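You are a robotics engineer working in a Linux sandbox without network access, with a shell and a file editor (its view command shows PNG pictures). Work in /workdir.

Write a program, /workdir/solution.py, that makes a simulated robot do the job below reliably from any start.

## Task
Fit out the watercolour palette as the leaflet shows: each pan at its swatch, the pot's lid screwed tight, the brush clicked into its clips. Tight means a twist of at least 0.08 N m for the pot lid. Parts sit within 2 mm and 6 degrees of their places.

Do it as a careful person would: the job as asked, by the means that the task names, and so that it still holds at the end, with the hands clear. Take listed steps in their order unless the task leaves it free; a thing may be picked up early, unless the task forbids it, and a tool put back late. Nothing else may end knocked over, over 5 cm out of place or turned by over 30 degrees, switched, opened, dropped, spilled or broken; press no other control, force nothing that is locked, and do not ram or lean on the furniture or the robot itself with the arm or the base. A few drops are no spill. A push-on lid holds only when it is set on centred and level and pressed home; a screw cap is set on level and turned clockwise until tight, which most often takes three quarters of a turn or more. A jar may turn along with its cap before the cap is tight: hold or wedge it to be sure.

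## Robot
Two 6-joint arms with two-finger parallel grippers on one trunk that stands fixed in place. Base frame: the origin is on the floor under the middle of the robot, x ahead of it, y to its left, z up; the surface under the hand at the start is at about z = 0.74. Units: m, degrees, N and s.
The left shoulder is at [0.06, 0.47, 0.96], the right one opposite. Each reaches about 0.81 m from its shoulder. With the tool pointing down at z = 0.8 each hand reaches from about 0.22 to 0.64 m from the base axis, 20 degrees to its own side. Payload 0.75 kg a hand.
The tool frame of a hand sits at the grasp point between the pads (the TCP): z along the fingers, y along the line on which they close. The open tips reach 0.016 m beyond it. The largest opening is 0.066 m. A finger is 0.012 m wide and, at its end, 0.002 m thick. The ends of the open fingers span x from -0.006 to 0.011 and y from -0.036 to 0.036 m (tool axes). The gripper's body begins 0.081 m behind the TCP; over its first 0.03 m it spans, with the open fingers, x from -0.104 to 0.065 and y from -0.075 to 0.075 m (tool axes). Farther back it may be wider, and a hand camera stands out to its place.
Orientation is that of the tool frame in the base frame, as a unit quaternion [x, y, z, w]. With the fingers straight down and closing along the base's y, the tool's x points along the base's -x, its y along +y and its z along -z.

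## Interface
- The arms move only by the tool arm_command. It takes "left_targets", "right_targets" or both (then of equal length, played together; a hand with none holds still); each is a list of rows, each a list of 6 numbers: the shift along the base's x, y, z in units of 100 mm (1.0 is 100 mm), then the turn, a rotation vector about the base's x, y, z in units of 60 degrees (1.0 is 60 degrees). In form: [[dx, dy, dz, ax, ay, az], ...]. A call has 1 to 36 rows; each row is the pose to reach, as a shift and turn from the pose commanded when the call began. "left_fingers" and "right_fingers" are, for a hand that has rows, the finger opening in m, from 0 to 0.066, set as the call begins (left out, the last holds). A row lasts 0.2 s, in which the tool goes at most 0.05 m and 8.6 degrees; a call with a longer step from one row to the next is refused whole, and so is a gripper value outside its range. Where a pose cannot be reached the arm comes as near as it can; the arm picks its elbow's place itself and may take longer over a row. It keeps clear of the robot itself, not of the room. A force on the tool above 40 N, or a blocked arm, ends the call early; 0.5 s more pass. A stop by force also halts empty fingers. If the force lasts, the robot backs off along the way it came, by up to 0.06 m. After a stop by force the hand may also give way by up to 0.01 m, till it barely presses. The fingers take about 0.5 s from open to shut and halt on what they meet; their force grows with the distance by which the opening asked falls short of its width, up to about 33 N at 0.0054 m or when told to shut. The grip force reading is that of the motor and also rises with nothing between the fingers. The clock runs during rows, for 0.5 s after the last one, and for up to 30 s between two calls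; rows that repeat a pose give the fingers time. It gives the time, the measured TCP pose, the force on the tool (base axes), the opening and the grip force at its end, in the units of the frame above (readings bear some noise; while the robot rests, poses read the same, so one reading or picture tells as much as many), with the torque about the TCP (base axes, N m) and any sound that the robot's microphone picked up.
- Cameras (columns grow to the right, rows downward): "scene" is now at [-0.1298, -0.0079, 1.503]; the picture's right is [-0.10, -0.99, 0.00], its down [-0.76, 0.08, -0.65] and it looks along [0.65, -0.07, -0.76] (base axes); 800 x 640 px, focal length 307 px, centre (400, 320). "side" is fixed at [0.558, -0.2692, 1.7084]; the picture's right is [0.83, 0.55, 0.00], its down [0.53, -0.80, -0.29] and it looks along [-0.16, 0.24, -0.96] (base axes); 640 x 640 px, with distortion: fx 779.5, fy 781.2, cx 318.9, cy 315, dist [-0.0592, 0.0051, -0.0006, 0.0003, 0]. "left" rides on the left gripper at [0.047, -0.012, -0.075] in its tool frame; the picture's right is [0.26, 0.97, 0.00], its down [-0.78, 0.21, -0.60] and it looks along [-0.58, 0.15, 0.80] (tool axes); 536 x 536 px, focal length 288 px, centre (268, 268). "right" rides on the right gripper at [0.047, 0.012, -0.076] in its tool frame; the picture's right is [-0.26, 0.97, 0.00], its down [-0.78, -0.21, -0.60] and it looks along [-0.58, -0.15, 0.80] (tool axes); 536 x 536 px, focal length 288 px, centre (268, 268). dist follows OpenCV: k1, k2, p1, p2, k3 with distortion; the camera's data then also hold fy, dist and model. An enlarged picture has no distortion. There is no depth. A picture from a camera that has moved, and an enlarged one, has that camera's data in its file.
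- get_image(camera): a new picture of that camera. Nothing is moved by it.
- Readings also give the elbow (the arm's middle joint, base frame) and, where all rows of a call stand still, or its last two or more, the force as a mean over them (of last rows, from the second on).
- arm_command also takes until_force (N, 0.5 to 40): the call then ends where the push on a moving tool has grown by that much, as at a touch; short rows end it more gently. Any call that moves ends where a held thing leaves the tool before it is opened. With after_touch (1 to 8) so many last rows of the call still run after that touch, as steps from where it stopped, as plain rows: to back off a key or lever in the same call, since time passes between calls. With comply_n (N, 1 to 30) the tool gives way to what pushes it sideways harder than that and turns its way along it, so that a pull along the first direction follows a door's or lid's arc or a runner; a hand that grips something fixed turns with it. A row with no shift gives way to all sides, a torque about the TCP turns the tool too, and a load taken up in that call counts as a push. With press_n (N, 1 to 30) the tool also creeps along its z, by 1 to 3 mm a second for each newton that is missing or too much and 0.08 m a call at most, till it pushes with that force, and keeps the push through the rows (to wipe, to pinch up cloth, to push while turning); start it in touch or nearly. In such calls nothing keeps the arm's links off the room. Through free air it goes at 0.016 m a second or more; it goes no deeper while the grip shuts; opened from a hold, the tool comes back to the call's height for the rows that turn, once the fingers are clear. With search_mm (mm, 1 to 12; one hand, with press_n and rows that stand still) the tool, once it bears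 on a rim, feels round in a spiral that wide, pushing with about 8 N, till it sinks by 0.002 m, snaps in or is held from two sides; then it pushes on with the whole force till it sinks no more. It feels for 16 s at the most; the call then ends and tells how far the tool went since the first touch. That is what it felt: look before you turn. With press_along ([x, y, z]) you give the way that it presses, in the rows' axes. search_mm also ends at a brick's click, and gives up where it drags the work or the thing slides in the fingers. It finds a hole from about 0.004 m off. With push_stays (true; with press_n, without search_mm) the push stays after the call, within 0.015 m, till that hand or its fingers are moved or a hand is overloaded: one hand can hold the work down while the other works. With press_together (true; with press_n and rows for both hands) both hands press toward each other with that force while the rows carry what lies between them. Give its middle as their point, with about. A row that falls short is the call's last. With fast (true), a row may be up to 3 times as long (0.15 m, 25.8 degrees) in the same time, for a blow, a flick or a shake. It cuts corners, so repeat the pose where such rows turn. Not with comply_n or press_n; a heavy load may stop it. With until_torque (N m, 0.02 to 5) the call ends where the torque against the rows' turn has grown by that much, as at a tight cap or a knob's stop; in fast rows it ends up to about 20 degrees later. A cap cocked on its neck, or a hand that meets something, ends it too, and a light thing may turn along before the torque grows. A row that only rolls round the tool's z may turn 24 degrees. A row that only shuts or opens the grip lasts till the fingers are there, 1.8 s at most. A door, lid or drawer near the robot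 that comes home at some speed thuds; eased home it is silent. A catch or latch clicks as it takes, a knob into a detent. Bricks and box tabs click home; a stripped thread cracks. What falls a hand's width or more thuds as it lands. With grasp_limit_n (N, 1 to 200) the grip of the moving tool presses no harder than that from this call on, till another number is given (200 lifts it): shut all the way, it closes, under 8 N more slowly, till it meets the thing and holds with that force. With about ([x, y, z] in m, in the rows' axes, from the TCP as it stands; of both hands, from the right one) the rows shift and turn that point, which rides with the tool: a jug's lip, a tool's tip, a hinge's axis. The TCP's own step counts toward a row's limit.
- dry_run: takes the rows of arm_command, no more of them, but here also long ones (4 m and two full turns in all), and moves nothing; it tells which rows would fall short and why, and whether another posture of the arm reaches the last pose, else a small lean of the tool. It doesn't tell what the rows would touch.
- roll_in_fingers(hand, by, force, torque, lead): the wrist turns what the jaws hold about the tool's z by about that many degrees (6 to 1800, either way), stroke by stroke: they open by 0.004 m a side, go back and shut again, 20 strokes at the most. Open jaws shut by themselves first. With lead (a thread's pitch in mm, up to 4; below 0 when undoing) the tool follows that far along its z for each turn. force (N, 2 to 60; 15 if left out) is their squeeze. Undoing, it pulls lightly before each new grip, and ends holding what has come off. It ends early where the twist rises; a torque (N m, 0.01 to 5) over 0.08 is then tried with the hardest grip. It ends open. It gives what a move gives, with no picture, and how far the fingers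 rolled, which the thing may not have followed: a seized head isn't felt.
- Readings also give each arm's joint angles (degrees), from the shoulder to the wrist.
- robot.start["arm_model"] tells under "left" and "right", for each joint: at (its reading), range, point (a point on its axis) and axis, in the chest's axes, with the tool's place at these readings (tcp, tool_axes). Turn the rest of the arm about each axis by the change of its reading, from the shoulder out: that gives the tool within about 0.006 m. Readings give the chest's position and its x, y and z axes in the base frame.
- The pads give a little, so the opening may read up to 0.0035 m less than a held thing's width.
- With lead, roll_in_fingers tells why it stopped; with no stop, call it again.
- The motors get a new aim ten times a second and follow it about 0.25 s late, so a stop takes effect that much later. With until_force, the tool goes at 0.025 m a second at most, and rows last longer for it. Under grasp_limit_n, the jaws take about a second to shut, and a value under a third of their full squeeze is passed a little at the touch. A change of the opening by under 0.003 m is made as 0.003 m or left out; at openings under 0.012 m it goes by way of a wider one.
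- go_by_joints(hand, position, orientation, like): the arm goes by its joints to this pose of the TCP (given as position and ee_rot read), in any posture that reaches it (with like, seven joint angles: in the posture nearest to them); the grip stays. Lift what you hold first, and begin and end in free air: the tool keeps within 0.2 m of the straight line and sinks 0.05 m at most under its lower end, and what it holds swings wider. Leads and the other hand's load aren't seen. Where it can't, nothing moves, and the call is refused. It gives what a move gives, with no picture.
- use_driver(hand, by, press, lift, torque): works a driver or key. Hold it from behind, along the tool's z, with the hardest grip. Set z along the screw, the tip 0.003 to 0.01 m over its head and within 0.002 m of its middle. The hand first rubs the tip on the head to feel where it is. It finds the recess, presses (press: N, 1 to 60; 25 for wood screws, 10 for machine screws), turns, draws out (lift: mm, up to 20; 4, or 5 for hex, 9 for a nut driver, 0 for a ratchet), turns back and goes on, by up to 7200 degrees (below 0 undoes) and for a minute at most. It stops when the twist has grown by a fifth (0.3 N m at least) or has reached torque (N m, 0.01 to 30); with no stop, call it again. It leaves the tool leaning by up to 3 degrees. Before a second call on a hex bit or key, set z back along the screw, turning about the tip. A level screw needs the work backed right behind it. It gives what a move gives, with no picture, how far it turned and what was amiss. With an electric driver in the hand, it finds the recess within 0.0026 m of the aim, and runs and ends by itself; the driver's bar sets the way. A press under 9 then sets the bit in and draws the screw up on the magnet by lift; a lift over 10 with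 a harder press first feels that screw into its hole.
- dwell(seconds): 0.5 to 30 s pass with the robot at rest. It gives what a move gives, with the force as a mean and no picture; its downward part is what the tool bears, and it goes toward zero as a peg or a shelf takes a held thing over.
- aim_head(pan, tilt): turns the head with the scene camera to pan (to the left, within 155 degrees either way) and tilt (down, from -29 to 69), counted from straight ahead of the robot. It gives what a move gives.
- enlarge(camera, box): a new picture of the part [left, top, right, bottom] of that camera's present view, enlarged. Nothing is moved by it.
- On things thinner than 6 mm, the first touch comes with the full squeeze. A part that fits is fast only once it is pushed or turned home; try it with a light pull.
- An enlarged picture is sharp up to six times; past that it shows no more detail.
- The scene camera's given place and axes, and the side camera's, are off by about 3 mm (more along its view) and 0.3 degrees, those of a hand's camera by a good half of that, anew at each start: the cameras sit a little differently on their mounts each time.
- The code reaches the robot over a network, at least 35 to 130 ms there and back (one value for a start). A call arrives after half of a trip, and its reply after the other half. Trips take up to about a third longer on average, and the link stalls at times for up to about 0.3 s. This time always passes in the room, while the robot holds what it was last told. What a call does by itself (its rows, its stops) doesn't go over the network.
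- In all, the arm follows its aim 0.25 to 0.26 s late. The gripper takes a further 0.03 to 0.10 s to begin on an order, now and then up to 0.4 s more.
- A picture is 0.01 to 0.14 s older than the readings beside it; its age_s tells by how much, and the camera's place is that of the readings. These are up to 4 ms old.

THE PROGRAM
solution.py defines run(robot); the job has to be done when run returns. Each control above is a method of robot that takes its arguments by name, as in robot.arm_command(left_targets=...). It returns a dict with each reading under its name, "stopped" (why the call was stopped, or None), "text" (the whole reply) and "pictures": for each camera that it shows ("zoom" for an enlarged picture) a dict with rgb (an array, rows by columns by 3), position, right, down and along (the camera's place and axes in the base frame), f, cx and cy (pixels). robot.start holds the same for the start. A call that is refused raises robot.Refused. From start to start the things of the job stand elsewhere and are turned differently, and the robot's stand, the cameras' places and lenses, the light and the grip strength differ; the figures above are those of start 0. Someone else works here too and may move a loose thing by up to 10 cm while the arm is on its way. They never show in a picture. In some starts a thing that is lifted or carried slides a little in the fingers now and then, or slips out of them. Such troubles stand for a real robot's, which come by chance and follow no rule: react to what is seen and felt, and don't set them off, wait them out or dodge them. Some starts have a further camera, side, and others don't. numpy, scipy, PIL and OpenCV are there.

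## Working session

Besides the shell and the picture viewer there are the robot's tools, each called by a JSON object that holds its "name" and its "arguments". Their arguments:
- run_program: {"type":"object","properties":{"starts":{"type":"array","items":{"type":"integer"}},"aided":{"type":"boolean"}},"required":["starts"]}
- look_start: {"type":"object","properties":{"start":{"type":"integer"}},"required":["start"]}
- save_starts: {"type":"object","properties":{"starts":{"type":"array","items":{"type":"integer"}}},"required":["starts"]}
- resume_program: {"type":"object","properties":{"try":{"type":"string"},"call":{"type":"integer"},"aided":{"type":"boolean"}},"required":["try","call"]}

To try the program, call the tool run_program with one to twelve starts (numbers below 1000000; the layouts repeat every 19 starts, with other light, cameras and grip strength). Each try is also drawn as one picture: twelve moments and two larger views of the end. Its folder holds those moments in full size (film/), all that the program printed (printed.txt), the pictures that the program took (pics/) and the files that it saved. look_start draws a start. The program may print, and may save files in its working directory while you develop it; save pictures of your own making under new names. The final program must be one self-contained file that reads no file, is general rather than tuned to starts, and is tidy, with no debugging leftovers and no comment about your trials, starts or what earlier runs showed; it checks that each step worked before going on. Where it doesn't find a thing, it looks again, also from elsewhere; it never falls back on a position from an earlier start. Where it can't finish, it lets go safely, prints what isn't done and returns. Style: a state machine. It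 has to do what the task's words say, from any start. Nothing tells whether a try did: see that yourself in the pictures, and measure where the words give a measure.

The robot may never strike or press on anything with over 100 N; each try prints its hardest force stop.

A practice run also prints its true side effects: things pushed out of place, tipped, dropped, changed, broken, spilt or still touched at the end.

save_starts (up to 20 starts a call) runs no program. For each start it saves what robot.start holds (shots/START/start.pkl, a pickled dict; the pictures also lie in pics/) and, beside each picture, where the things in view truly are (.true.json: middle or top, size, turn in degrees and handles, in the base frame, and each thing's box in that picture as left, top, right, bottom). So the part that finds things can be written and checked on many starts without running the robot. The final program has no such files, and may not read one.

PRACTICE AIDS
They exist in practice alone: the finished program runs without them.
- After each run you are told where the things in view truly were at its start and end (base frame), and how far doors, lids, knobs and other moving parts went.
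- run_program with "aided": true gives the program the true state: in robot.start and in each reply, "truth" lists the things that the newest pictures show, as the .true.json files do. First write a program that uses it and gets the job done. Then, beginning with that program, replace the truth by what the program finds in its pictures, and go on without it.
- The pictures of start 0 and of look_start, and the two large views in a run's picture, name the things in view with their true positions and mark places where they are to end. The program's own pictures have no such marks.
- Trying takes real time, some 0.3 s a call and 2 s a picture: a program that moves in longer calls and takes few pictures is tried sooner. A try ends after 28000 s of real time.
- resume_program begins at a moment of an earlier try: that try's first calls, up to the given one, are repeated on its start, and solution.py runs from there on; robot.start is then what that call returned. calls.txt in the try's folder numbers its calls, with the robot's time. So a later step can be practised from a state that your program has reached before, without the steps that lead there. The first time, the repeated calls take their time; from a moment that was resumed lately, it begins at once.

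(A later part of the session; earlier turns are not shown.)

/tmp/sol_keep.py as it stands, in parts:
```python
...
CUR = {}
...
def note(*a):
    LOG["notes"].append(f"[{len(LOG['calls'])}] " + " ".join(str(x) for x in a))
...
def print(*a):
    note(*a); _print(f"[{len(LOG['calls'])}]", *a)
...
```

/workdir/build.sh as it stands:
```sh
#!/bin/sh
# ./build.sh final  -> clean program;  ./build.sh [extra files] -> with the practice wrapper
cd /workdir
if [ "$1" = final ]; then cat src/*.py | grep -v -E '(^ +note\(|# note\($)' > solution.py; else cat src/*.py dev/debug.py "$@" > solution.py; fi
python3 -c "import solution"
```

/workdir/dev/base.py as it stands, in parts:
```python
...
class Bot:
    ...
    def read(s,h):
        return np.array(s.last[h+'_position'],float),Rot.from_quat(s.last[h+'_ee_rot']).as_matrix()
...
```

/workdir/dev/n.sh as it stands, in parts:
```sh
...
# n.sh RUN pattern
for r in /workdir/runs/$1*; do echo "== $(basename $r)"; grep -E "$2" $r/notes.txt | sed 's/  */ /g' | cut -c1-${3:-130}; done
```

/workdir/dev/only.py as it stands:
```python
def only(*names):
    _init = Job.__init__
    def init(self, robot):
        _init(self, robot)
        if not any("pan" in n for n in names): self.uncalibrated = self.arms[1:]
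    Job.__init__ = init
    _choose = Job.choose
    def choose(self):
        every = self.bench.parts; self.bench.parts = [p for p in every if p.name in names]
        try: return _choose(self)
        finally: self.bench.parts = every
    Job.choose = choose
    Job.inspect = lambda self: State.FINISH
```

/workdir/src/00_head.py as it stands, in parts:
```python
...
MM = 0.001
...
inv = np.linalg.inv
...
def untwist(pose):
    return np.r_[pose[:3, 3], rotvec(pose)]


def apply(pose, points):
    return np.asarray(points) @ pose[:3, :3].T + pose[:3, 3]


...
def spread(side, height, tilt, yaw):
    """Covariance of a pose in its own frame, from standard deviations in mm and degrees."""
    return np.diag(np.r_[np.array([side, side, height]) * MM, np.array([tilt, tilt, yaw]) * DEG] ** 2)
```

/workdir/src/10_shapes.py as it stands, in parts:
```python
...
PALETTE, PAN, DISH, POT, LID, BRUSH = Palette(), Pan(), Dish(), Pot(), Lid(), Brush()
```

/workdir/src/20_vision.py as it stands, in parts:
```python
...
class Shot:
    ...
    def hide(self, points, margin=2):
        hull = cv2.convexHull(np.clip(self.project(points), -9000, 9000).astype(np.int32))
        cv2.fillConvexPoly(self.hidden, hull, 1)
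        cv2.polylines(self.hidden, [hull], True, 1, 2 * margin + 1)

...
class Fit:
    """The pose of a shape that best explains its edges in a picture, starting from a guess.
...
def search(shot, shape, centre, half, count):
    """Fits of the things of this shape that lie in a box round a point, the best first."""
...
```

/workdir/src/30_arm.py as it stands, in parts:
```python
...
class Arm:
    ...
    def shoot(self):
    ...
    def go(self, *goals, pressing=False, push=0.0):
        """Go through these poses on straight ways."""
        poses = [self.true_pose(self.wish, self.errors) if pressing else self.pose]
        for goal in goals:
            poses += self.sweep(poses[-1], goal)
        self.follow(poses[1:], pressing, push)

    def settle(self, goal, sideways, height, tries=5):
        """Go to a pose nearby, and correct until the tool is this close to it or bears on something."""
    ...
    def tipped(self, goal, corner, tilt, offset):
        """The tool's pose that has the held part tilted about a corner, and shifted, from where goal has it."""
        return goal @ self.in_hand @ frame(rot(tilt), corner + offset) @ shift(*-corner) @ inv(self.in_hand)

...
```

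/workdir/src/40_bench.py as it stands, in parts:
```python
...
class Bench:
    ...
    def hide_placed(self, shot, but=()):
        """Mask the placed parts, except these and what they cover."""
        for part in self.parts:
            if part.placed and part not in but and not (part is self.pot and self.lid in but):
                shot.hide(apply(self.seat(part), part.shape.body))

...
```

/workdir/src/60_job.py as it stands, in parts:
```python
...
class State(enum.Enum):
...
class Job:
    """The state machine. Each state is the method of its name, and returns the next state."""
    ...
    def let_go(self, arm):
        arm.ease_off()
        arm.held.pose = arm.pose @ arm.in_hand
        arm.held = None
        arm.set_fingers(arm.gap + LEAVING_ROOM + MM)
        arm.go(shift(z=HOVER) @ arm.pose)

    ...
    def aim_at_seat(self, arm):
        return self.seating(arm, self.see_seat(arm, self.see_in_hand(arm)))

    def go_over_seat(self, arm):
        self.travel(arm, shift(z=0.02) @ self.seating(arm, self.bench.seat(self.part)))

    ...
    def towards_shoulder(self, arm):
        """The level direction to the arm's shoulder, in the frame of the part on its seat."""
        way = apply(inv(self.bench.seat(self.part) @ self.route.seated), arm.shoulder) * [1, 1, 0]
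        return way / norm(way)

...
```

{"name": "run_program", "arguments": {"starts": [26,32,35,49,23,31,40,41,43,44,46,48], "aided": true}}

```text
start 26: the program ran to its end; ended at 672 s after 454 calls; force stops 0; side effects: none; picture: runs/031_start26/film.png
truly, at the start (base frame, m): watercolour palette middle [0.44, -0.011, 0.748], turned -95.0 degrees; paint pan middle [0.473, 0.226, 0.747], turned -168.0 degrees; paint pan middle [0.282, 0.162, 0.747], turned -78.0 degrees; paint pan middle [0.403, 0.319, 0.747], turned 100.0 degrees; paint pan middle [0.24, 0.001, 0.747], turned 142.0 degrees; paint pan middle [0.348, 0.194, 0.747], turned -114.0 degrees; paint pan middle [0.498, 0.164, 0.747], turned 178.0 degrees; paint pan middle [0.321, 0.282, 0.747], turned -176.0 degrees; paint pan middle [0.417, 0.165, 0.747], turned 63.0 degrees; mixing dish middle [0.515, -0.26, 0.748], turned 42.0 degrees; water pot middle [0.223, -0.101, 0.759], turned 33.0 degrees; pot lid middle [0.388, -0.22, 0.746], turned 150.0 degrees; travel brush middle [0.263, -0.24, 0.752], turned -79.0 degrees; brush rest middle [0.262, -0.236, 0.746], turned -79.0 degrees; mould rib middle [0.282, 0.405, 0.747], turned -90.0 degrees; mould rib middle [0.282, 0.45, 0.747], turned -90.0 degrees
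truly, at the end (base frame, m): watercolour palette middle [0.424, 0.01, 0.748], turned -94.0 degrees; paint pan middle [0.43, 0.107, 0.755], turned 86.0 degrees; paint pan middle [0.427, 0.08, 0.755], turned -94.0 degrees; paint pan middle [0.426, 0.051, 0.755], turned 86.0 degrees; paint pan middle [0.424, 0.024, 0.755], turned 86.0 degrees; paint pan middle [0.421, -0.004, 0.755], turned -94.0 degrees; paint pan middle [0.419, -0.032, 0.755], turned 85.0 degrees; paint pan middle [0.418, -0.06, 0.755], turned -94.0 degrees; paint pan middle [0.415, -0.088, 0.755], turned 86.0 degrees; mixing dish middle [0.374, 0.064, 0.756], turned 86.0 degrees; water pot middle [0.36, -0.06, 0.767], turned 29.0 degrees; pot lid middle [0.36, -0.06, 0.784], turned 86.0 degrees; travel brush middle [0.328, 0.013, 0.757], turned -94.0 degrees; mould rib middle [0.282, 0.405, 0.747], turned -90.0 degrees; mould rib middle [0.282, 0.45, 0.747], turned -90.0 degrees; mould rib middle [0.282, 0.495, 0.747], turned -90.0 degrees
[44] check: the pan 1 does not sit in its place
[137] check: the pan 3 does not sit in its place
[175] check: the pan 3 does not sit in its place
[454] The palette is fitted out.

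start 32: the program ran to its end; ended at 605 s after 396 calls; force stops 0; side effects: none; picture: runs/031_start32/film.png
truly, at the start (base frame, m): watercolour palette middle [0.473, -0.082, 0.748], turned -87.0 degrees; paint pan middle [0.555, 0.09, 0.747], turned 66.0 degrees; paint pan middle [0.351, 0.151, 0.747], turned -151.0 degrees; paint pan middle [0.559, 0.244, 0.747], turned -96.0 degrees; paint pan middle [0.215, 0.028, 0.747], turned 31.0 degrees; paint pan middle [0.303, 0.277, 0.747], turned -173.0 degrees; paint pan middle [0.467, 0.211, 0.747], turned 24.0 degrees; paint pan middle [0.246, 0.156, 0.747], turned -39.0 degrees; paint pan middle [0.287, 0.087, 0.747], turned -25.0 degrees; mixing dish middle [0.501, -0.324, 0.748], turned -6.0 degrees; water pot middle [0.412, -0.253, 0.759], turned 12.0 degrees; pot lid middle [0.302, -0.327, 0.746], turned 42.0 degrees; travel brush middle [0.26, -0.192, 0.752], turned -55.0 degrees; brush rest middle [0.258, -0.188, 0.746], turned -55.0 degrees; mould rib middle [0.282, 0.355, 0.747], turned -90.0 degrees; mould rib middle [0.282, 0.4, 0.747], turned -90.0 degrees
truly, at the end (base frame, m): watercolour palette middle [0.468, -0.082, 0.748], turned -86.0 degrees; paint pan middle [0.46, 0.016, 0.755], turned 94.0 degrees; paint pan middle [0.462, -0.012, 0.755], turned -86.0 degrees; paint pan middle [0.464, -0.04, 0.755], turned -86.0 degrees; paint pan middle [0.465, -0.068, 0.755], turned 93.0 degrees; paint pan middle [0.467, -0.095, 0.755], turned 94.0 degrees; paint pan middle [0.469, -0.123, 0.755], turned -86.0 degrees; paint pan middle [0.471, -0.151, 0.755], turned -86.0 degrees; paint pan middle [0.472, -0.179, 0.755], turned -86.0 degrees; mixing dish middle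 [0.41, -0.036, 0.756], turned -87.0 degrees; water pot middle [0.415, -0.159, 0.767], turned -173.0 degrees; pot lid middle [0.415, -0.159, 0.784], turned -38.0 degrees; travel brush middle [0.372, -0.092, 0.757], turned -87.0 degrees; mould rib middle [0.282, 0.445, 0.747], turned -90.0 degrees; mould rib middle [0.282, 0.4, 0.747], turned -90.0 degrees; mould rib middle [0.282, 0.49, 0.747], turned -90.0 degrees
[18] pick: the pan 1 is not where it was
[396] The palette is fitted out.

start 35: the program ran to its end; ended at 813 s after 519 calls; force stops 0; side effects: none; picture: runs/031_start35/film.png
truly, at the start (base frame, m): watercolour palette middle [0.46, -0.062, 0.748], turned -179.0 degrees; paint pan middle [0.422, 0.125, 0.747], turned -113.0 degrees; paint pan middle [0.337, 0.122, 0.747], turned -2.0 degrees; paint pan middle [0.592, 0.207, 0.747], turned 65.0 degrees; paint pan middle [0.258, -0.01, 0.747], turned -135.0 degrees; paint pan middle [0.34, 0.229, 0.747], turned -132.0 degrees; paint pan middle [0.579, 0.094, 0.747], turned -55.0 degrees; paint pan middle [0.284, 0.237, 0.747], turned -95.0 degrees; paint pan middle [0.486, 0.111, 0.747], turned 175.0 degrees; mixing dish middle [0.508, -0.3, 0.748], turned 117.0 degrees; water pot middle [0.355, -0.213, 0.759], turned -4.0 degrees; pot lid middle [0.419, -0.273, 0.746], turned -62.0 degrees; travel brush middle [0.236, -0.287, 0.752], turned -112.0 degrees; brush rest middle [0.238, -0.284, 0.746], turned -112.0 degrees; mould rib middle [0.282, 0.355, 0.747], turned -90.0 degrees; mould rib middle [0.282, 0.4, 0.747], turned -90.0 degrees
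truly, at the end (base frame, m): watercolour palette middle [0.445, -0.073, 0.748], turned -180.0 degrees; paint pan middle [0.544, -0.07, 0.755], turned -180.0 degrees; paint pan middle [0.515, -0.07, 0.755], turned -180.0 degrees; paint pan middle [0.487, -0.07, 0.755], turned -180.0 degrees; paint pan middle [0.459, -0.071, 0.755], turned 0.0 degrees; paint pan middle [0.431, -0.07, 0.755], turned 0.0 degrees; paint pan middle [0.403, -0.071, 0.755], turned 0.0 degrees; paint pan middle [0.375, -0.071, 0.755], turned -180.0 degrees; paint pan middle [0.348, -0.071, 0.755], turned -180.0 degrees; mixing dish middle [0.496, -0.018, 0.756], turned 180.0 degrees; water pot middle [0.37, -0.014, 0.767], turned 80.0 degrees; pot lid middle [0.37, -0.014, 0.784], turned -123.0 degrees; travel brush middle [0.441, 0.023, 0.757], turned -180.0 degrees; mould rib middle [0.282, 0.445, 0.747], turned -90.0 degrees; mould rib middle [0.282, 0.4, 0.747], turned -90.0 degrees; mould rib middle [0.282, 0.49, 0.747], turned -90.0 degrees
[130] check: the pan 3 does not sit in its place
[174] check: the pan 3 does not sit in its place
[340] insert: the left hand was stopped: out of reach
[352] insert: the left hand was stopped: out of reach
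[519] The palette is fitted out.

start 49: the program ran to its end; ended at 563 s after 374 calls; force stops 0; side effects: none; picture: runs/031_start49/film.png
truly, at the start (base frame, m): watercolour palette middle [0.467, -0.179, 0.748], turned 3.0 degrees; paint pan middle [0.384, -0.014, 0.747], turned 17.0 degrees; paint pan middle [0.27, -0.061, 0.747], turned 11.0 degrees; paint pan middle [0.585, 0.089, 0.747], turned -4.0 degrees; paint pan middle [0.268, 0.052, 0.747], turned 89.0 degrees; paint pan middle [0.219, 0.162, 0.747], turned -76.0 degrees; paint pan middle [0.534, -0.004, 0.747], turned -125.0 degrees; paint pan middle [0.414, 0.116, 0.747], turned -24.0 degrees; paint pan middle [0.468, 0.033, 0.747], turned 19.0 degrees; mixing dish middle [0.446, -0.398, 0.748], turned 24.0 degrees; water pot middle [0.283, -0.219, 0.759], turned 173.0 degrees; pot lid middle [0.294, -0.372, 0.746], turned 171.0 degrees; travel brush middle [0.233, -0.328, 0.752], turned -93.0 degrees; brush rest middle [0.234, -0.324, 0.746], turned -93.0 degrees; mould rib middle [0.282, 0.255, 0.747], turned -90.0 degrees; mould rib middle [0.282, 0.3, 0.747], turned -90.0 degrees
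truly, at the end (base frame, m): watercolour palette middle [0.461, -0.184, 0.748], turned 2.0 degrees; paint pan middle [0.364, -0.189, 0.755], turned -178.0 degrees; paint pan middle [0.392, -0.188, 0.755], turned 2.0 degrees; paint pan middle [0.419, -0.187, 0.755], turned -178.0 degrees; paint pan middle [0.448, -0.187, 0.755], turned 3.0 degrees; paint pan middle [0.476, -0.185, 0.755], turned 2.0 degrees; paint pan middle [0.504, -0.184, 0.755], turned -178.0 degrees; paint pan middle [0.531, -0.183, 0.755], turned -177.0 degrees; paint pan middle [0.56, -0.182, 0.755], turned 2.0 degrees; mixing dish middle [0.413, -0.241, 0.756], turned 2.0 degrees; water pot middle [0.539, -0.238, 0.767], turned 72.0 degrees; pot lid middle [0.539, -0.238, 0.784], turned 78.0 degrees; travel brush middle [0.469, -0.28, 0.757], turned 2.0 degrees; mould rib middle [0.282, 0.39, 0.747], turned -90.0 degrees; mould rib middle [0.282, 0.345, 0.747], turned -90.0 degrees; brush rest middle [0.233, -0.324, 0.746], turned -92.0 degrees
[374] The palette is fitted out.

start 23: the program ran to its end; ended at 601 s after 383 calls; force stops 0; side effects: none; picture: runs/031_start23/film.png
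truly, at the start (base frame, m): watercolour palette middle [0.477, -0.146, 0.748], turned -86.0 degrees; paint pan middle [0.433, 0.087, 0.747], turned -175.0 degrees; paint pan middle [0.347, 0.056, 0.747], turned -45.0 degrees; paint pan middle [0.493, 0.089, 0.747], turned 85.0 degrees; paint pan middle [0.282, -0.027, 0.747], turned -176.0 degrees; paint pan middle [0.306, 0.129, 0.747], turned 126.0 degrees; paint pan middle [0.561, 0.037, 0.747], turned 25.0 degrees; paint pan middle [0.224, 0.128, 0.747], turned -3.0 degrees; paint pan middle [0.418, 0.016, 0.747], turned -85.0 degrees; mixing dish middle [0.485, -0.342, 0.748], turned -134.0 degrees; water pot middle [0.357, -0.329, 0.759], turned -43.0 degrees; pot lid middle [0.285, -0.304, 0.746], turned 100.0 degrees; travel brush middle [0.223, -0.364, 0.752], turned -101.0 degrees; brush rest middle [0.224, -0.36, 0.746], turned -101.0 degrees; mould rib middle [0.282, 0.255, 0.747], turned -90.0 degrees; mould rib middle [0.282, 0.3, 0.747], turned -90.0 degrees
truly, at the end (base frame, m): watercolour palette middle [0.472, -0.149, 0.748], turned -86.0 degrees; paint pan middle [0.463, -0.052, 0.755], turned 94.0 degrees; paint pan middle [0.465, -0.079, 0.755], turned -86.0 degrees; paint pan middle [0.467, -0.108, 0.755], turned -85.0 degrees; paint pan middle [0.469, -0.135, 0.755], turned 94.0 degrees; paint pan middle [0.471, -0.163, 0.755], turned 94.0 degrees; paint pan middle [0.474, -0.191, 0.755], turned -86.0 degrees; paint pan middle [0.476, -0.219, 0.755], turned 94.0 degrees; paint pan middle [0.478, -0.248, 0.755], turned -86.0 degrees; mixing dish middle [0.414, -0.103, 0.756], turned 94.0 degrees; water pot middle [0.42, -0.228, 0.767], turned 133.0 degrees; pot lid middle [0.42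, -0.228, 0.784], turned 19.0 degrees; travel brush middle [0.377, -0.161, 0.757], turned -86.0 degrees; mould rib middle [0.282, 0.39, 0.747], turned -90.0 degrees; mould rib middle [0.282, 0.345, 0.747], turned -90.0 degrees; brush rest middle [0.224, -0.36, 0.746], turned -100.0 degrees
[383] The palette is fitted out.

start 31: the program ran to its end; ended at 541 s after 350 calls; force stops 0; side effects: none; picture: runs/031_start31/film.png
truly, at the start (base frame, m): watercolour palette middle [0.379, -0.041, 0.748], turned -91.0 degrees; paint pan middle [0.448, 0.21, 0.747], turned 74.0 degrees; paint pan middle [0.365, 0.152, 0.747], turned -55.0 degrees; paint pan middle [0.56, 0.176, 0.747], turned 130.0 degrees; paint pan middle [0.215, 0.074, 0.747], turned 145.0 degrees; paint pan middle [0.376, 0.213, 0.747], turned 157.0 degrees; paint pan middle [0.568, 0.088, 0.747], turned 122.0 degrees; paint pan middle [0.237, 0.214, 0.747], turned -67.0 degrees; paint pan middle [0.481, 0.149, 0.747], turned -61.0 degrees; mixing dish middle [0.456, -0.215, 0.748], turned 13.0 degrees; water pot middle [0.357, -0.278, 0.759], turned -82.0 degrees; pot lid middle [0.322, -0.347, 0.746], turned -3.0 degrees; travel brush middle [0.231, -0.272, 0.752], turned -90.0 degrees; brush rest middle [0.232, -0.268, 0.746], turned -90.0 degrees; palette leaflet middle [0.747, -0.122, 0.873], turned -93.0 degrees; mould rib middle [0.282, 0.355, 0.747], turned -90.0 degrees
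truly, at the end (base frame, m): watercolour palette middle [0.373, -0.034, 0.748], turned -92.0 degrees; paint pan middle [0.375, 0.063, 0.755], turned -92.0 degrees; paint pan middle [0.374, 0.035, 0.755], turned -92.0 degrees; paint pan middle [0.373, 0.007, 0.755], turned 88.0 degrees; paint pan middle [0.372, -0.02, 0.755], turned -92.0 degrees; paint pan middle [0.371, -0.048, 0.755], turned -92.0 degrees; paint pan middle [0.37, -0.076, 0.755], turned 87.0 degrees; paint pan middle [0.369, -0.104, 0.755], turned 88.0 degrees; paint pan middle [0.368, -0.132, 0.755], turned 88.0 degrees; mixing dish middle [0.321, 0.018, 0.756], turned -92.0 degrees; water pot middle [0.313, -0.106, 0.767], turned 90.0 degrees; pot lid middle [0.313, -0.106, 0.784], turned -67.0 degrees; travel brush middle [0.277, -0.035, 0.757], turned -92.0 degrees; mould rib middle [0.282, 0.445, 0.747], turned -90.0 degrees; mould rib middle [0.282, 0.4, 0.747], turned -90.0 degrees; mould rib middle [0.282, 0.49, 0.747], turned -90.0 degrees
[350] The palette is fitted out.

start 40: the program ran to its end; ended at 717 s after 489 calls; force stops 0; side effects: none; picture: runs/031_start40/film.png
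truly, at the start (base frame, m): watercolour palette middle [0.481, -0.067, 0.748], turned -91.0 degrees; paint pan middle [0.415, 0.199, 0.747], turned 132.0 degrees; paint pan middle [0.241, 0.087, 0.747], turned 2.0 degrees; paint pan middle [0.578, 0.167, 0.747], turned -164.0 degrees; paint pan middle [0.296, 0.136, 0.747], turned -78.0 degrees; paint pan middle [0.35, 0.28, 0.747], turned 170.0 degrees; paint pan middle [0.482, 0.237, 0.747], turned -26.0 degrees; paint pan middle [0.301, 0.23, 0.747], turned 86.0 degrees; paint pan middle [0.473, 0.144, 0.747], turned 116.0 degrees; mixing dish middle [0.549, -0.345, 0.748], turned 15.0 degrees; water pot middle [0.437, -0.245, 0.759], turned -172.0 degrees; pot lid middle [0.343, -0.316, 0.746], turned 96.0 degrees; travel brush middle [0.268, -0.143, 0.752], turned -77.0 degrees; brush rest middle [0.268, -0.139, 0.746], turned -77.0 degrees; mould rib middle [0.282, 0.355, 0.747], turned -90.0 degrees; palette leaflet middle [0.734, -0.106, 0.873], turned -94.0 degrees
truly, at the end (base frame, m): watercolour palette middle [0.463, -0.067, 0.748], turned -89.0 degrees; paint pan middle [0.46, 0.03, 0.755], turned -89.0 degrees; paint pan middle [0.461, 0.003, 0.755], turned 91.0 degrees; paint pan middle [0.461, -0.025, 0.755], turned 91.0 degrees; paint pan middle [0.462, -0.053, 0.755], turned -89.0 degrees; paint pan middle [0.461, -0.082, 0.755], turned -89.0 degrees; paint pan middle [0.462, -0.109, 0.755], turned -89.0 degrees; paint pan middle [0.463, -0.137, 0.755], turned -89.0 degrees; paint pan middle [0.463, -0.165, 0.755], turned -89.0 degrees; mixing dish middle [0.408, -0.018, 0.756], turned -89.0 degrees; water pot middle [0.406, -0.142, 0.767], turned 1.0 degrees; pot lid middle [0.406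, -0.142, 0.784], turned 26.0 degrees; travel brush middle [0.367, -0.073, 0.757], turned -89.0 degrees; mould rib middle [0.282, 0.445, 0.747], turned -90.0 degrees; mould rib middle [0.282, 0.4, 0.747], turned -90.0 degrees; mould rib middle [0.282, 0.49, 0.747], turned -90.0 degrees
[92] check: the pan 3 does not sit in its place
[130] check: the pan 3 does not sit in its place
[167] check: the pan 3 does not sit in its place
[489] The palette is fitted out.

start 41: the program ran to its end; ended at 2530 s after 1562 calls; force stops 2, the hardest at 40 N; side effects: none; picture: runs/031_start41/film.png
truly, at the start (base frame, m): watercolour palette middle [0.447, -0.09, 0.748], turned -90.0 degrees; paint pan middle [0.456, 0.126, 0.747], turned 3.0 degrees; paint pan middle [0.384, 0.109, 0.747], turned 33.0 degrees; paint pan middle [0.539, 0.137, 0.747], turned -89.0 degrees; paint pan middle [0.259, 0.038, 0.747], turned 96.0 degrees; paint pan middle [0.301, 0.199, 0.747], turned 98.0 degrees; paint pan middle [0.531, 0.063, 0.747], turned 93.0 degrees; paint pan middle [0.233, 0.148, 0.747], turned -156.0 degrees; paint pan middle [0.469, 0.069, 0.747], turned -13.0 degrees; mixing dish middle [0.51, -0.376, 0.748], turned -36.0 degrees; water pot middle [0.413, -0.305, 0.759], turned -158.0 degrees; pot lid middle [0.331, -0.279, 0.746], turned -45.0 degrees; travel brush middle [0.244, -0.284, 0.752], turned -92.0 degrees; brush rest middle [0.245, -0.28, 0.746], turned -92.0 degrees; palette leaflet middle [0.71, -0.136, 0.873], turned -92.0 degrees; mould rib middle [0.282, 0.305, 0.747], turned -90.0 degrees
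truly, at the end (base frame, m): watercolour palette middle [0.447, -0.079, 0.748], turned -91.0 degrees; paint pan middle [0.447, 0.019, 0.755], turned -91.0 degrees; paint pan middle [0.448, -0.005, 0.769], turned 89.0 degrees; paint pan middle [0.446, -0.037, 0.755], turned -91.0 degrees; paint pan middle [0.446, -0.065, 0.755], turned 89.0 degrees; paint pan middle [0.445, -0.093, 0.755], turned -91.0 degrees; paint pan middle [0.445, -0.121, 0.755], turned -91.0 degrees; paint pan middle [0.447, -0.009, 0.755], turned -92.0 degrees; paint pan middle [0.444, -0.177, 0.755], turned 89.0 degrees; mixing dish middle [0.395, -0.028, 0.756], turned 89.0 degrees; water pot middle [0.387, -0.153, 0.767], turned 17.0 degrees; pot lid middle [0.387, -0.153, 0.784], turned -113.0 degrees; travel brush middle [0.351, -0.082, 0.757], turned -91.0 degrees; mould rib middle [0.282, 0.44, 0.747], turned -90.0 degrees; mould rib middle [0.282, 0.395, 0.747], turned -90.0 degrees; mould rib middle [0.282, 0.35, 0.747], turned -90.0 degrees
[45] pick: what was taken for pan 2 is pan 7
[159] search: the pan 2 is nowhere to be seen
[273] search: the pan 2 is nowhere to be seen
[388] search: the pan 2 is nowhere to be seen
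[788] pick: the right hand was stopped: stopped in row 1 (right hand): the force on the tool passed its limit at 40 N (the readings are from after the stop); the commanded pose is now the measured one
[834] check: the pan 2 does not sit in its place
[847] pick: what was taken for pan 2 is pan 7
[907] check: the pan 2 does not sit in its place
[941] pick: what was taken for pan 2 is pan 7
[1145] pick: the right hand was stopped: stopped in row 2 (right hand): the force on the tool passed its limit at 40 N (the readings are from after the stop); the commanded pose is now the measured one
[1194] check: the pan 2 does not sit in its place
[1234] check: the pan 2 does not sit in its place
[1283] check: the pan 2 does not sit in its place
[1330] check: the pan 2 does not sit in its place
[1373] check: the pan 2 does not sit in its place
[1420] check: the pan 2 does not sit in its place
[1466] check: the pan 2 does not sit in its place
[1513] check: the pan 2 does not sit in its place
[1555] check: the pan 2 does not sit in its place
[1562] Not done: pan 2, pan 7

start 43: the program ran to its end; ended at 541 s after 361 calls; force stops 0; side effects: none; picture: runs/031_start43/film.png
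truly, at the start (base frame, m): watercolour palette middle [0.44, -0.095, 0.748], turned -100.0 degrees; paint pan middle [0.431, 0.214, 0.747], turned -78.0 degrees; paint pan middle [0.485, 0.126, 0.747], turned 88.0 degrees; paint pan middle [0.595, 0.203, 0.747], turned 88.0 degrees; paint pan middle [0.264, 0.019, 0.747], turned -144.0 degrees; paint pan middle [0.278, 0.08, 0.747], turned -116.0 degrees; paint pan middle [0.585, 0.101, 0.747], turned -146.0 degrees; paint pan middle [0.332, 0.146, 0.747], turned -113.0 degrees; paint pan middle [0.468, 0.076, 0.747], turned -81.0 degrees; mixing dish middle [0.563, -0.328, 0.748], turned -119.0 degrees; water pot middle [0.384, -0.296, 0.759], turned -77.0 degrees; pot lid middle [0.281, -0.359, 0.746], turned 13.0 degrees; travel brush middle [0.252, -0.177, 0.752], turned -115.0 degrees; brush rest middle [0.254, -0.174, 0.746], turned -115.0 degrees; mould rib middle [0.282, 0.355, 0.747], turned -90.0 degrees; palette leaflet middle [0.729, -0.102, 0.873], turned -93.0 degrees
truly, at the end (base frame, m): watercolour palette middle [0.432, -0.09, 0.748], turned -99.0 degrees; paint pan middle [0.446, 0.006, 0.755], turned -99.0 degrees; paint pan middle [0.442, -0.021, 0.755], turned 80.0 degrees; paint pan middle [0.437, -0.049, 0.755], turned 81.0 degrees; paint pan middle [0.432, -0.076, 0.755], turned 80.0 degrees; paint pan middle [0.428, -0.104, 0.755], turned -99.0 degrees; paint pan middle [0.424, -0.131, 0.755], turned 81.0 degrees; paint pan middle [0.419, -0.159, 0.755], turned -99.0 degrees; paint pan middle [0.415, -0.187, 0.755], turned 81.0 degrees; mixing dish middle [0.387, -0.032, 0.756], turned 80.0 degrees; water pot middle [0.362, -0.154, 0.767], turned 87.0 degrees; pot lid middle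 [0.362, -0.154, 0.784], turned -60.0 degrees; travel brush middle [0.337, -0.079, 0.757], turned -99.0 degrees; mould rib middle [0.282, 0.445, 0.747], turned -90.0 degrees; mould rib middle [0.282, 0.4, 0.747], turned -90.0 degrees; mould rib middle [0.282, 0.49, 0.747], turned -90.0 degrees
[136] pick: the pan 6 is not where it was
[361] The palette is fitted out.

start 44: the program ran to its end; ended at 596 s after 395 calls; force stops 0; side effects: none; picture: runs/031_start44/film.png
truly, at the start (base frame, m): watercolour palette middle [0.424, -0.055, 0.748], turned -91.0 degrees; paint pan middle [0.57, 0.1, 0.747], turned 91.0 degrees; paint pan middle [0.252, 0.009, 0.747], turned 26.0 degrees; paint pan middle [0.564, 0.198, 0.747], turned 104.0 degrees; paint pan middle [0.228, 0.118, 0.747], turned 97.0 degrees; paint pan middle [0.447, 0.206, 0.747], turned 159.0 degrees; paint pan middle [0.499, 0.129, 0.747], turned -14.0 degrees; paint pan middle [0.22, 0.188, 0.747], turned -107.0 degrees; paint pan middle [0.354, 0.115, 0.747], turned -130.0 degrees; mixing dish middle [0.507, -0.243, 0.748], turned -178.0 degrees; water pot middle [0.24, -0.117, 0.759], turned 161.0 degrees; pot lid middle [0.364, -0.289, 0.746], turned 94.0 degrees; travel brush middle [0.241, -0.277, 0.752], turned -105.0 degrees; brush rest middle [0.243, -0.274, 0.746], turned -105.0 degrees; mould rib middle [0.282, 0.355, 0.747], turned -90.0 degrees; palette leaflet middle [0.74, -0.043, 0.873], turned -90.0 degrees
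truly, at the end (base frame, m): watercolour palette middle [0.419, -0.055, 0.748], turned -92.0 degrees; paint pan middle [0.42, 0.043, 0.755], turned 88.0 degrees; paint pan middle [0.419, 0.015, 0.755], turned 88.0 degrees; paint pan middle [0.419, -0.013, 0.755], turned 89.0 degrees; paint pan middle [0.418, -0.041, 0.755], turned 89.0 degrees; paint pan middle [0.417, -0.069, 0.755], turned -91.0 degrees; paint pan middle [0.416, -0.097, 0.755], turned -92.0 degrees; paint pan middle [0.416, -0.124, 0.755], turned -92.0 degrees; paint pan middle [0.415, -0.152, 0.755], turned -92.0 degrees; mixing dish middle [0.366, -0.002, 0.756], turned 89.0 degrees; water pot middle [0.359, -0.127, 0.767], turned 160.0 degrees; pot lid middle [0.359, -0.127, 0.784], turned 36.0 degrees; travel brush middle [0.323, -0.056, 0.757], turned -91.0 degrees; mould rib middle [0.282, 0.445, 0.747], turned -90.0 degrees; mould rib middle [0.282, 0.4, 0.747], turned -90.0 degrees; mould rib middle [0.282, 0.49, 0.747], turned -90.0 degrees
[395] The palette is fitted out.

start 46: the program ran to its end; ended at 1589 s after 802 calls; force stops 0; side effects: none; picture: runs/031_start46/film.png
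truly, at the start (base frame, m): watercolour palette middle [0.452, -0.154, 0.748], turned 93.0 degrees; paint pan middle [0.484, 0.162, 0.747], turned 127.0 degrees; paint pan middle [0.259, -0.064, 0.747], turned -71.0 degrees; paint pan middle [0.499, 0.027, 0.747], turned 16.0 degrees; paint pan middle [0.269, 0.015, 0.747], turned -85.0 degrees; paint pan middle [0.289, 0.136, 0.747], turned -127.0 degrees; paint pan middle [0.553, 0.027, 0.747], turned -180.0 degrees; paint pan middle [0.218, 0.066, 0.747], turned -94.0 degrees; paint pan middle [0.445, 0.086, 0.747], turned 82.0 degrees; mixing dish middle [0.459, -0.4, 0.748], turned 52.0 degrees; water pot middle [0.341, -0.348, 0.759], turned -122.0 degrees; pot lid middle [0.314, -0.437, 0.746], turned 21.0 degrees; travel brush middle [0.246, -0.298, 0.752], turned -119.0 degrees; brush rest middle [0.249, -0.295, 0.746], turned -119.0 degrees; mould rib middle [0.282, 0.255, 0.747], turned -90.0 degrees; mould rib middle [0.282, 0.3, 0.747], turned -90.0 degrees
truly, at the end (base frame, m): watercolour palette middle [0.448, -0.157, 0.748], turned 93.0 degrees; paint pan middle [0.456, -0.255, 0.755], turned -87.0 degrees; paint pan middle [0.454, -0.227, 0.755], turned 93.0 degrees; paint pan middle [0.453, -0.199, 0.755], turned 93.0 degrees; paint pan middle [0.451, -0.171, 0.755], turned 93.0 degrees; paint pan middle [0.45, -0.143, 0.755], turned -87.0 degrees; paint pan middle [0.448, -0.115, 0.755], turned 93.0 degrees; paint pan middle [0.447, -0.087, 0.755], turned 93.0 degrees; paint pan middle [0.445, -0.059, 0.755], turned 93.0 degrees; mixing dish middle [0.479, -0.312, 0.756], turned 62.0 degrees; water pot middle [0.341, -0.348, 0.759], turned -122.0 degrees; pot lid middle [0.314, -0.437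, 0.746], turned 21.0 degrees; travel brush middle [0.246, -0.298, 0.752], turned -119.0 degrees; mould rib middle [0.282, 0.39, 0.747], turned -90.0 degrees; mould rib middle [0.282, 0.345, 0.747], turned -90.0 degrees; mould rib middle [0.282, 0.3, 0.747], turned -90.0 degrees
[250] insert: the right hand was stopped: stopped in row 10 (right hand): the held thing left the tool; the commanded pose is now the measured one
[321] pick: the mixing dish is not where it was
[393] pick: the mixing dish is not where it was
[403] pick: the mixing dish is not where it was
[522] search: the mixing dish is nowhere to be seen
[638] search: the mixing dish is nowhere to be seen
[647] pick: the mixing dish is not where it was
[720] pick: the mixing dish is not where it was
[785] pick: the mixing dish is not where it was
[795] pick: the mixing dish is not where it was
[802] Not done: mixing dish, pot, lid, brush

start 48: the program ran to its end; ended at 582 s after 370 calls; force stops 0; side effects: none; picture: runs/031_start48/film.png
truly, at the start (base frame, m): watercolour palette middle [0.451, -0.096, 0.748], turned -81.0 degrees; paint pan middle [0.424, 0.171, 0.747], turned -83.0 degrees; paint pan middle [0.316, 0.084, 0.747], turned -54.0 degrees; paint pan middle [0.512, 0.204, 0.747], turned -160.0 degrees; paint pan middle [0.229, -0.067, 0.747], turned -85.0 degrees; paint pan middle [0.367, 0.182, 0.747], turned 133.0 degrees; paint pan middle [0.512, 0.086, 0.747], turned 44.0 degrees; paint pan middle [0.306, 0.14, 0.747], turned -87.0 degrees; paint pan middle [0.408, 0.111, 0.747], turned 157.0 degrees; mixing dish middle [0.462, -0.356, 0.748], turned -83.0 degrees; water pot middle [0.356, -0.308, 0.759], turned -89.0 degrees; pot lid middle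 [0.367, -0.376, 0.746], turned 53.0 degrees; travel brush middle [0.279, -0.324, 0.752], turned -103.0 degrees; brush rest middle [0.28, -0.321, 0.746], turned -103.0 degrees; palette leaflet middle [0.72, -0.127, 0.873], turned -93.0 degrees; mould rib middle [0.282, 0.305, 0.747], turned -90.0 degrees
truly, at the end (base frame, m): watercolour palette middle [0.445, -0.096, 0.748], turned -81.0 degrees; paint pan middle [0.428, 0.0, 0.755], turned -81.0 degrees; paint pan middle [0.433, -0.028, 0.755], turned 99.0 degrees; paint pan middle [0.437, -0.055, 0.755], turned 99.0 degrees; paint pan middle [0.441, -0.082, 0.755], turned 99.0 degrees; paint pan middle [0.446, -0.11, 0.755], turned -81.0 degrees; paint pan middle [0.45, -0.138, 0.755], turned -81.0 degrees; paint pan middle [0.454, -0.165, 0.755], turned -81.0 degrees; paint pan middle [0.458, -0.193, 0.755], turned -81.0 degrees; mixing dish middle [0.384, -0.055, 0.756], turned 99.0 degrees; water pot middle [0.399, -0.178, 0.767], turned 99.0 degrees; pot lid middle [0.399, -0.178, 0.784], turned -22.0 degrees; travel brush middle [0.351, -0.115, 0.757], turned -81.0 degrees; mould rib middle [0.282, 0.44, 0.747], turned -90.0 degrees; mould rib middle [0.282, 0.395, 0.747], turned -90.0 degrees; mould rib middle [0.282, 0.35, 0.747], turned -90.0 degrees
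[370] The palette is fitted out.
```

```bash
cd /workdir/dev && grep -E "paint|survey|plan pan [27]|taken|check pan [27]|inspect" ../runs/031_start41/notes.txt | sed 's/  */ /g' | cut -c1-130 | head -42; for s in 26 35 40; do echo == $s; grep -E "plan pan [13]|inserted|check pan [13]|in hand pan [13]" ../runs/031_start$s/notes.txt | sed 's/  */ /g' | cut -c1-110 | awk '/plan pan/{p=1} p{print} /check pan/{p=0}' | grep -v "in hand" | head -32; done
```

```text
[6] survey missing ['pan 7']
[20] paint 0 [ 14.85 0. 67.49 98.34 58.62 103.86 38.75 96.15]
[22] paint 0 [11.91 0. 46.64 72.39 45.2 75.1 24.49 66.89]
[40] plan pan 2 left lean 20 x0 cost 0.5 [385.16 111.96 753.73] 
[43] paint 1 [ 45.26 14.94 31.31 103.21 74.55 103.06 0. 89.86]
[45] paint 1 [ 60.2 29.15 27.66 112.77 83.75 111.48 0. 100.36]
[45] pick: what was taken for pan 2 is pan 7
[52] survey missing ['pan 2']
[164] survey missing ['pan 2']
[278] survey missing ['pan 2']
[393] survey missing ['pan 2']
[396] plan pan 2 left lean 27 x0 cost 3.2 [231.53 149.49 753.99] 
[399] paint 1 [14.76 8.72 9.62 35.64 35.12 37.83 0. 17.2 ]
[402] paint 1 [10.52 6.52 8.5 29.12 29.99 31.45 0. 9.13]
[415] check pan 2 1.00 [0.18 0.21 0.46] 1.0
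[418] paint 2 [ 86.67 63.87 0. 106.14 98.8 101.44 27.01 100.4 ]
[420] paint 2 [75.79 55.4 0. 93.21 87.92 90.02 21.6 87.19]
[437] paint 3 [41.02 41.79 39.24 0. 27.07 41.33 39.56 29.35]
[439] paint 3 [35.42 35.51 32.78 0. 23.72 35.48 32.9 22.49]
[459] paint 4 [47.02 43.98 48.45 23.86 0. 51.32 47.84 41.01]
[461] paint 4 [41.16 38.71 41.75 18.08 0. 43.21 41.55 31.52]
[482] paint 5 [34.2 40.44 40.55 39.81 42.52 0. 42.56 30. ]
[485] paint 5 [20.56 25.85 27.7 27.55 28.12 0. 27.99 12.83]
[503] paint 5 [30.15 32.7 31.84 32.59 32.44 0. 32.17 20.3 ]
[506] paint 5 [23.63 25.91 25.52 25.97 25.61 0. 25.16 12.59]
[516] plan pan 7 right lean 33 x0 cost 2.0 [383.23 110.34 753.69] 
[521] paint 6 [25.12 3.29 21.21 76.52 66.75 77.92 0. 62.59]
[523] paint 6 [34.35 4.36 16.17 80.29 72.11 82.92 0. 68.11]
[542] check pan 7 1.00 [-0.05 0.13 0.07] 1.1
[547] paint 7 [22.68 23.62 24.57 22.62 24.26 23.07 22.99 0. ]
[549] paint 7 [19.41 20.21 21.23 20.23 21.69 20.19 19.56 0. ]
[569] paint 7 [22.29 22.2 22.23 19.01 22.29 20.05 18.98 0. ]
[571] paint 7 [20.39 20.11 20.07 17.55 21. 19.09 16.71 0. ]
[704] inspect 1.00 1.00 1.00 0.99 1.00 1.00 1.00 1.00 1.00 0.00 0.00 0.89 ['pan 2', 'pan 7']
[708] survey missing ['pan 2', 'pan 7']
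[779] plan pan 2 right lean 0 x1 cost 17.0 [ 439.19 -152.61 764.49] relay
[783] paint 1 [ 44.21 0. 30.82 107.16 83.91 107.26 21.02 96.85]
[786] paint 1 [23.11 4.75 14.91 57.6 48.84 58.49 0. 46.66]
[797] survey missing []
[797] plan pan 2 right lean 27 x0 cost 10.5 [ 441.66 -152.43 762.36] 
[800] paint 1 [ 51.83 0. 31.02 118.18 95.42 118.55 22.64 107.29]
[802] paint 1 [ 47.21 0. 26.89 108.29 88.51 108.91 17.25 97.38]
== 26
[17] plan pan 1 left lean 0 x0 cost 0.0 [482.69 224.76 753.91] 
[32] inserted [-0.37 0.1 4.79 -0.07 -0.13 0.2 ] 6.7 pull -1.5
[37] inserted [ 0.58 0.67 5.6 0.01 -0.27 0.06] 6.7 pull -2.3
[41] inserted [ 0.3 2.05 5.63 0.59 -0.32 0.06] 4.2 pull -3
[44] check pan 1 1.00 [-0.17 2.61 2.81] 9.0
[51] plan pan 1 left lean 0 x0 cost 0.0 [453.38 86.14 764.65] 
[66] inserted [ 0.37 -0.39 4.86 -0. -0.09 0.4 ] 4.5 pull -1.5
[75] inserted [-0.35 -0.09 6.6 -0.11 0.2 0.45] 7.7 pull -2.3
[83] inserted [-0.89 -0.49 6.3 -0.02 0.01 0.59] 7.6 pull -3
[86] check pan 1 1.00 [-0.15 0.07 0.25] 0.2
[111] plan pan 3 left lean 10 x0 cost 0.1 [411.77 318.54 753.69] 
[124] inserted [-0.34 -0.58 4.43 0.18 0.08 -0.05] 6.4 pull -1.5
[129] inserted [-0.16 -0.65 4.95 -0.03 0.22 -0.16] 5.3 pull -2.3
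[134] inserted [-0.05 -2.21 5.09 -0.25 0.24 0.01] 4.3 pull -3
[137] check pan 3 0.99 [-0.13 1.4 0.99] 7.4
[144] plan pan 3 left lean 10 x0 cost 0.1 [443.97 36.13 762.64] 
[161] inserted [-0.2 -1.99 5.69 -0.45 0.12 0.24] 4.5 pull -1.5
[166] inserted [ 0.21 -1.95 5.39 -0.5 0.45 0.18] 3.1 pull -2.3
[172] inserted [-0.52 -1.68 5.4 -0.46 0.53 -0.09] 4.2 pull -3
[175] check pan 3 0.94 [2.33 3.64 4.59] 1.1
[182] plan pan 3 left lean 10 x0 cost 0.1 [443.2 38. 766.3] 
[194] inserted [ 0.9 0.52 3.43 -0.04 -0.06 -0.02] 8.0 pull -1.5
[198] inserted [ 0.8 0.96 0.61 0.06 -0.25 0.14] 3.7 pull -2.3
[201] check pan 3 1.00 [ 0.37 0.24 -0.12] 0.5
== 35
[15] plan pan 1 right lean 38 x0 cost 2.6 [417.29 124.68 752.92] 
[33] inserted [ 0.87 0.2 0.27 0.17 -0.27 -0.17] 6.0 pull -1.5
[36] check pan 1 1.00 [-0.28 -0.36 0.38] 0.5
[78] plan pan 3 left lean -20 x1 cost 5.2 [585.01 205.36 753.09] relay
[99] plan pan 3 right lean 10 x0 cost 0.2 [290.51 39.44 753.5 ] 
[117] inserted [ 0.13 -0.08 3.78 0.02 -0.23 -0.08] 5.1 pull -1.5
[123] inserted [-0.07 -0.21 4.45 0.09 -0.13 -0.23] 5.0 pull -2.3
[127] inserted [-0.41 -1.89 4.95 -0.15 0.19 -0.2 ] 3.1 pull -3
[130] check pan 3 1.00 [ 0.26 -3.9 2.91] 9.2
[138] plan pan 3 right lean 10 x0 cost 0.2 [492.43 -59.49 764.5 ] 
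[156] inserted [-0.58 -1.17 4.44 -0.27 0.33 0.17] 2.8 pull -1.5
[164] inserted [-0.76 -1.23 4.92 -0.1 0.27 -0.17] 3.1 pull -2.3
[171] inserted [-1.07 -1.42 4.85 -0.21 0.3 -0.22] 0.6 pull -3
[174] check pan 3 1.00 [-2.25 -2.63 5.43] 0.9
[182] plan pan 3 right lean 10 x0 cost 0.1 [492.15 -63.68 767.15] 
[199] inserted [-0.25 0.3 2.12 -0.19 0.13 -0.14] 1.9 pull -1.5
[202] check pan 3 1.00 [-0.35 -0.34 0.1 ] 0.7
== 40
[13] plan pan 1 left lean 20 x0 cost 0.5 [422.8 197.6 753.49] 
[30] inserted [-0.61 0.72 3.14 -0.08 0.06 0.02] 6.7 pull -1.5
[33] check pan 1 1.00 [0.34 0.24 0.43] 0.3
[55] plan pan 3 left lean 33 x0 cost 1.6 [587.44 166. 753.59] 
[73] inserted [ 0.01 0.43 3.69 0.43 0.39 -0. ] 5.0 pull -1.5
[83] inserted [ 1.48 0.45 4.32 0.25 0.14 -0.09] 6.1 pull -2.3
[89] inserted [-0.96 0.19 5.29 -0.04 0.57 -0.24] 5.2 pull -3
[92] check pan 3 1.00 [4.18 1.97 5.7 ] 1.7
[99] plan pan 3 right lean 20 x0 cost 0.5 [484.07 -23.11 767.3 ] 
[116] inserted [-0.45 0.99 5.13 -0.07 0.22 0.01] 4.7 pull -1.5
[121] inserted [-0.63 0.49 5.29 0.28 0.41 -0.15] 2.5 pull -2.3
[127] inserted [-1.57 -0.05 4.93 0.08 0.32 0.08] 5.5 pull -3
[130] check pan 3 1.00 [-1.01 -0.44 1.86] 13.8
[137] plan pan 3 right lean 20 x0 cost 0.5 [480.25 -17.34 763.5 ] 
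[151] inserted [-0.52 0.44 5.07 -0.16 0.18 -0.11] 5.6 pull -1.5
[157] inserted [-1.2 0.52 5.4 -0.01 0.18 0.09] 3.5 pull -2.3
[164] inserted [-2.12 0.89 5.43 0.17 0.26 -0.02] 1.2 pull -3
[167] check pan 3 1.00 [-3.36 2.48 5.02] 0.6
[174] plan pan 3 right lean 20 x0 cost 0.5 [477.36 -17.88 766.68] 
[188] inserted [-0.21 0.06 4.02 -0.12 -0.15 -0.26] 4.5 pull -1.5
[194] inserted [-0.24 0.64 4.67 -0.14 0.23 -0.27] 4.9 pull -2.3
[200] inserted [-0.74 1.21 4.85 0.12 0.36 0.06] 3.4 pull -3
[203] check pan 3 1.00 [-0.16 0.23 0.42] 1.0
```

```bash
cd /workdir/dev && cat > t48.py <<'E'
import glob,re,numpy as np,collections
np.set_printoptions(precision=1,suppress=True,linewidth=200)
C=collections.defaultdict(list);nums=lambda s:[float(x) for x in re.findall(r'-?\d+\.\d*',s)]
rows=[]
for f in sorted(glob.glob('/workdir/runs/02[59]*/notes.txt')+glob.glob('/workdir/runs/031*/notes.txt')):
    if 'start41' in f: continue
    ls=open(f).read().split('\n');first=False
    for i,l in enumerate(ls):
        m=re.search(r'plan (pan \d|mixing dish|pot) (\w+) lean (\S+)',l)
        if m: part,hand,lean=m.groups();first=True
        if ' inserted ' in l:
            v=nums(l.split('inserted')[1])
            if first: C[part].append(v[2]);C[hand].append(v[2]);C['lean '+lean].append(v[2]);C[f.split('/')[-2]].append(v[2])
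            nx=[x for x in ls[i+1:i+2] if 'in hand' in x]
            if nx and first: rows.append(v[:3]+nums(nx[0].split('[')[2]))
            first=False
for k in sorted(C): print(k,len(C[k]),f"{np.mean(np.array(C[k])>3):.2f}",end=' | ')
print();print(np.array(rows))
E
python3 t48.py
```

```text
025_start19 10 0.00 | 025_start20 10 0.40 | 025_start27 10 0.00 | 025_start30 1 0.00 | 029_start22 10 0.20 | 029_start23 10 0.10 | 029_start26 11 0.64 | 029_start29 10 0.10 | 029_start31 11 0.18 | 029_start32 10 0.10 | 029_start33 10 0.20 | 029_start34 11 0.45 | 029_start35 10 0.30 | 029_start36 10 0.00 | 029_start37 10 0.10 | 029_start49 11 0.09 | 031_start23 10 0.00 | 031_start26 13 0.54 | 031_start31 10 0.10 | 031_start32 10 0.10 | 031_start35 12 0.25 | 031_start40 13 0.46 | 031_start43 10 0.10 | 031_start44 10 0.20 | 031_start46 8 0.00 | 031_start48 10 0.10 | 031_start49 10 0.00 | lean -10 2 0.00 | lean -20 2 0.00 | lean -27 2 0.50 | lean -33 1 0.00 | lean 0 134 0.09 | lean 10 34 0.35 | lean 20 36 0.36 | lean 27 31 0.26 | lean 33 16 0.19 | lean 38 13 0.23 | left 96 0.34 | mixing dish 25 0.04 | pan 1 29 0.24 | pan 2 26 0.31 | pan 3 33 0.48 | pan 4 26 0.19 | pan 5 27 0.19 | pan 6 27 0.19 | pan 7 27 0.15 | pan 8 26 0.04 | pot 25 0.00 | right 175 0.11 | 
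[[-0.4  0.1  4.8 -0.  -0.  -0.2  0.   0.5 -0. ]
 [ 0.4 -0.4  4.9  0.2  0.  -0.5  0.3  0.1 -0.3]
 [-0.3 -0.6  4.4 -0.1  0.  -0.3  0.1  0.2 -0. ]
 [-0.2 -2.   5.7  0.1 -0.  -0.1 -0.  -0.3  0.1]
 [ 0.9  0.5  3.4  0.   0.2 -0.4  0.6 -0.4 -0.3]
 [-0.5 -0.5  4.3  0.   0.  -0.   0.  -0.  -0. ]
 [-0.2  0.1  4.  -1.  -0.   1.4 -0.   1.4  0.2]
 [-0.7  0.2  4.7  0.   0.  -0.3  0.1 -0.4 -0.3]
 [ 0.1 -0.1  3.8 -0.  -0.  -0.   0.1 -0.   0. ]
 [-0.6 -1.2  4.4 -0.   0.   0.   0.  -0.   0. ]
 [-0.1 -0.2  3.7  0.   0.  -0.   0.1 -0.2 -0. ]
 [ 0.   0.4  3.7 -1.4  0.1  1.8  0.4 -0.7 -0.3]
 [-0.5  1.   5.1  0.1  0.  -0.1  0.2 -1.2  0. ]
 [-0.5  0.4  5.1 -0.   0.  -0.1 -0.   0.1  0. ]
 [-0.2  0.1  4.  -0.1 -0.   0.2 -0.   0.2 -0.1]
 [ 1.2  0.3  3.8 -0.5 -0.1  0.2 -0.1  2.2  0.2]
 [ 0.9  0.   5.   0.3  0.1 -0.3  0.3 -1.1 -0.2]
 [ 1.3  0.2  3.5  0.   0.  -0.1  0.1 -0.3 -0.1]
 [ 0.2  0.2  4.4 -0.   0.1 -0.   0.2  0.1 -0.1]]
```

```bash
cd /workdir/dev && cat > x10.py <<'E'
def _insert(self):
    arm, shape = self.route.hold.arm, self.part.shape
    CUR["state"] = "insert"
    self.go_over_seat(arm)
    side = np.copysign(1, self.towards_shoulder(arm)[:2])
    corner = np.r_[side * shape.size[:2] / (2 if shape.symmetry else 2.83), -shape.size[2]]
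    tilt = np.cross(Z, np.r_[1.25 * MM / corner[:2], 0])
    def tool(inward, height, share=1.0):
        return arm.tipped(goal, corner, share * tilt, np.r_[side * (shape.play - inward * MM), height * MM])
    def state(P):
        c = apply(P, corner) - corner
        return np.r_[(shape.play - side * c[:2]) / MM, c[2] / MM, -2 * corner[:2] * P[2, :2] / MM].round(1)
    def look(what):
        read = inv(goal @ arm.in_hand) @ arm.pose @ arm.in_hand
        shot = arm.shoot()
        f = Fit(shot, shape, arm.pose @ arm.in_hand, spread(2, 2, 3, 2))
        shot.hide(apply(f.pose, shape.body), 4); self.bench.hide_placed(shot)
        p = Fit(shot, PALETTE, self.bench.palette, spread(5, 3, 1.5, 2), (8, 5, 3, 2, 1.5))
        note("step", what, "read", state(read), "seen", state(inv(p.pose @ self.part.seat @ self.route.seated) @ f.pose), "pal", (untwist(inv(self.bench.palette) @ p.pose)[:3] / MM).round(1), np.round(self.link.now[arm.hand + "_wrist_force"]))
    goal = self.aim_at_seat(arm)
    arm.go(tool(2.5, 16), tool(2.5, 9))
    arm.settle(tool(2.5, 9), 1.5 * MM, 2 * MM)
    goal = self.aim_at_seat(arm)
    arm.settle(tool(2.5, 8.5), MM, 2 * MM)
    note("step radial", self.towards_shoulder(arm)[:2] * side)
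    look((2.5, 8.5))
    for steps in ([(2.5, 5), (2.5, 2), (2.5, 2)], [(0.5, 2), (-1.5, 2), (-1.5, 1.5)], [(-1.2, 1, .6), (-.8, .5, .3)], [(0, 0, 0), (.3, -1, 0)]):
        arm.go(*[tool(*s) for s in steps], pressing=True); look(steps[-1])
    self.let_go(arm)
    return State.CHECK
Job.insert = _insert
only("pan 1", "pan 2", "pan 3", "pan 4")
E
cd .. && ./build.sh dev/only.py dev/x10.py
```

```text
(no output)
```

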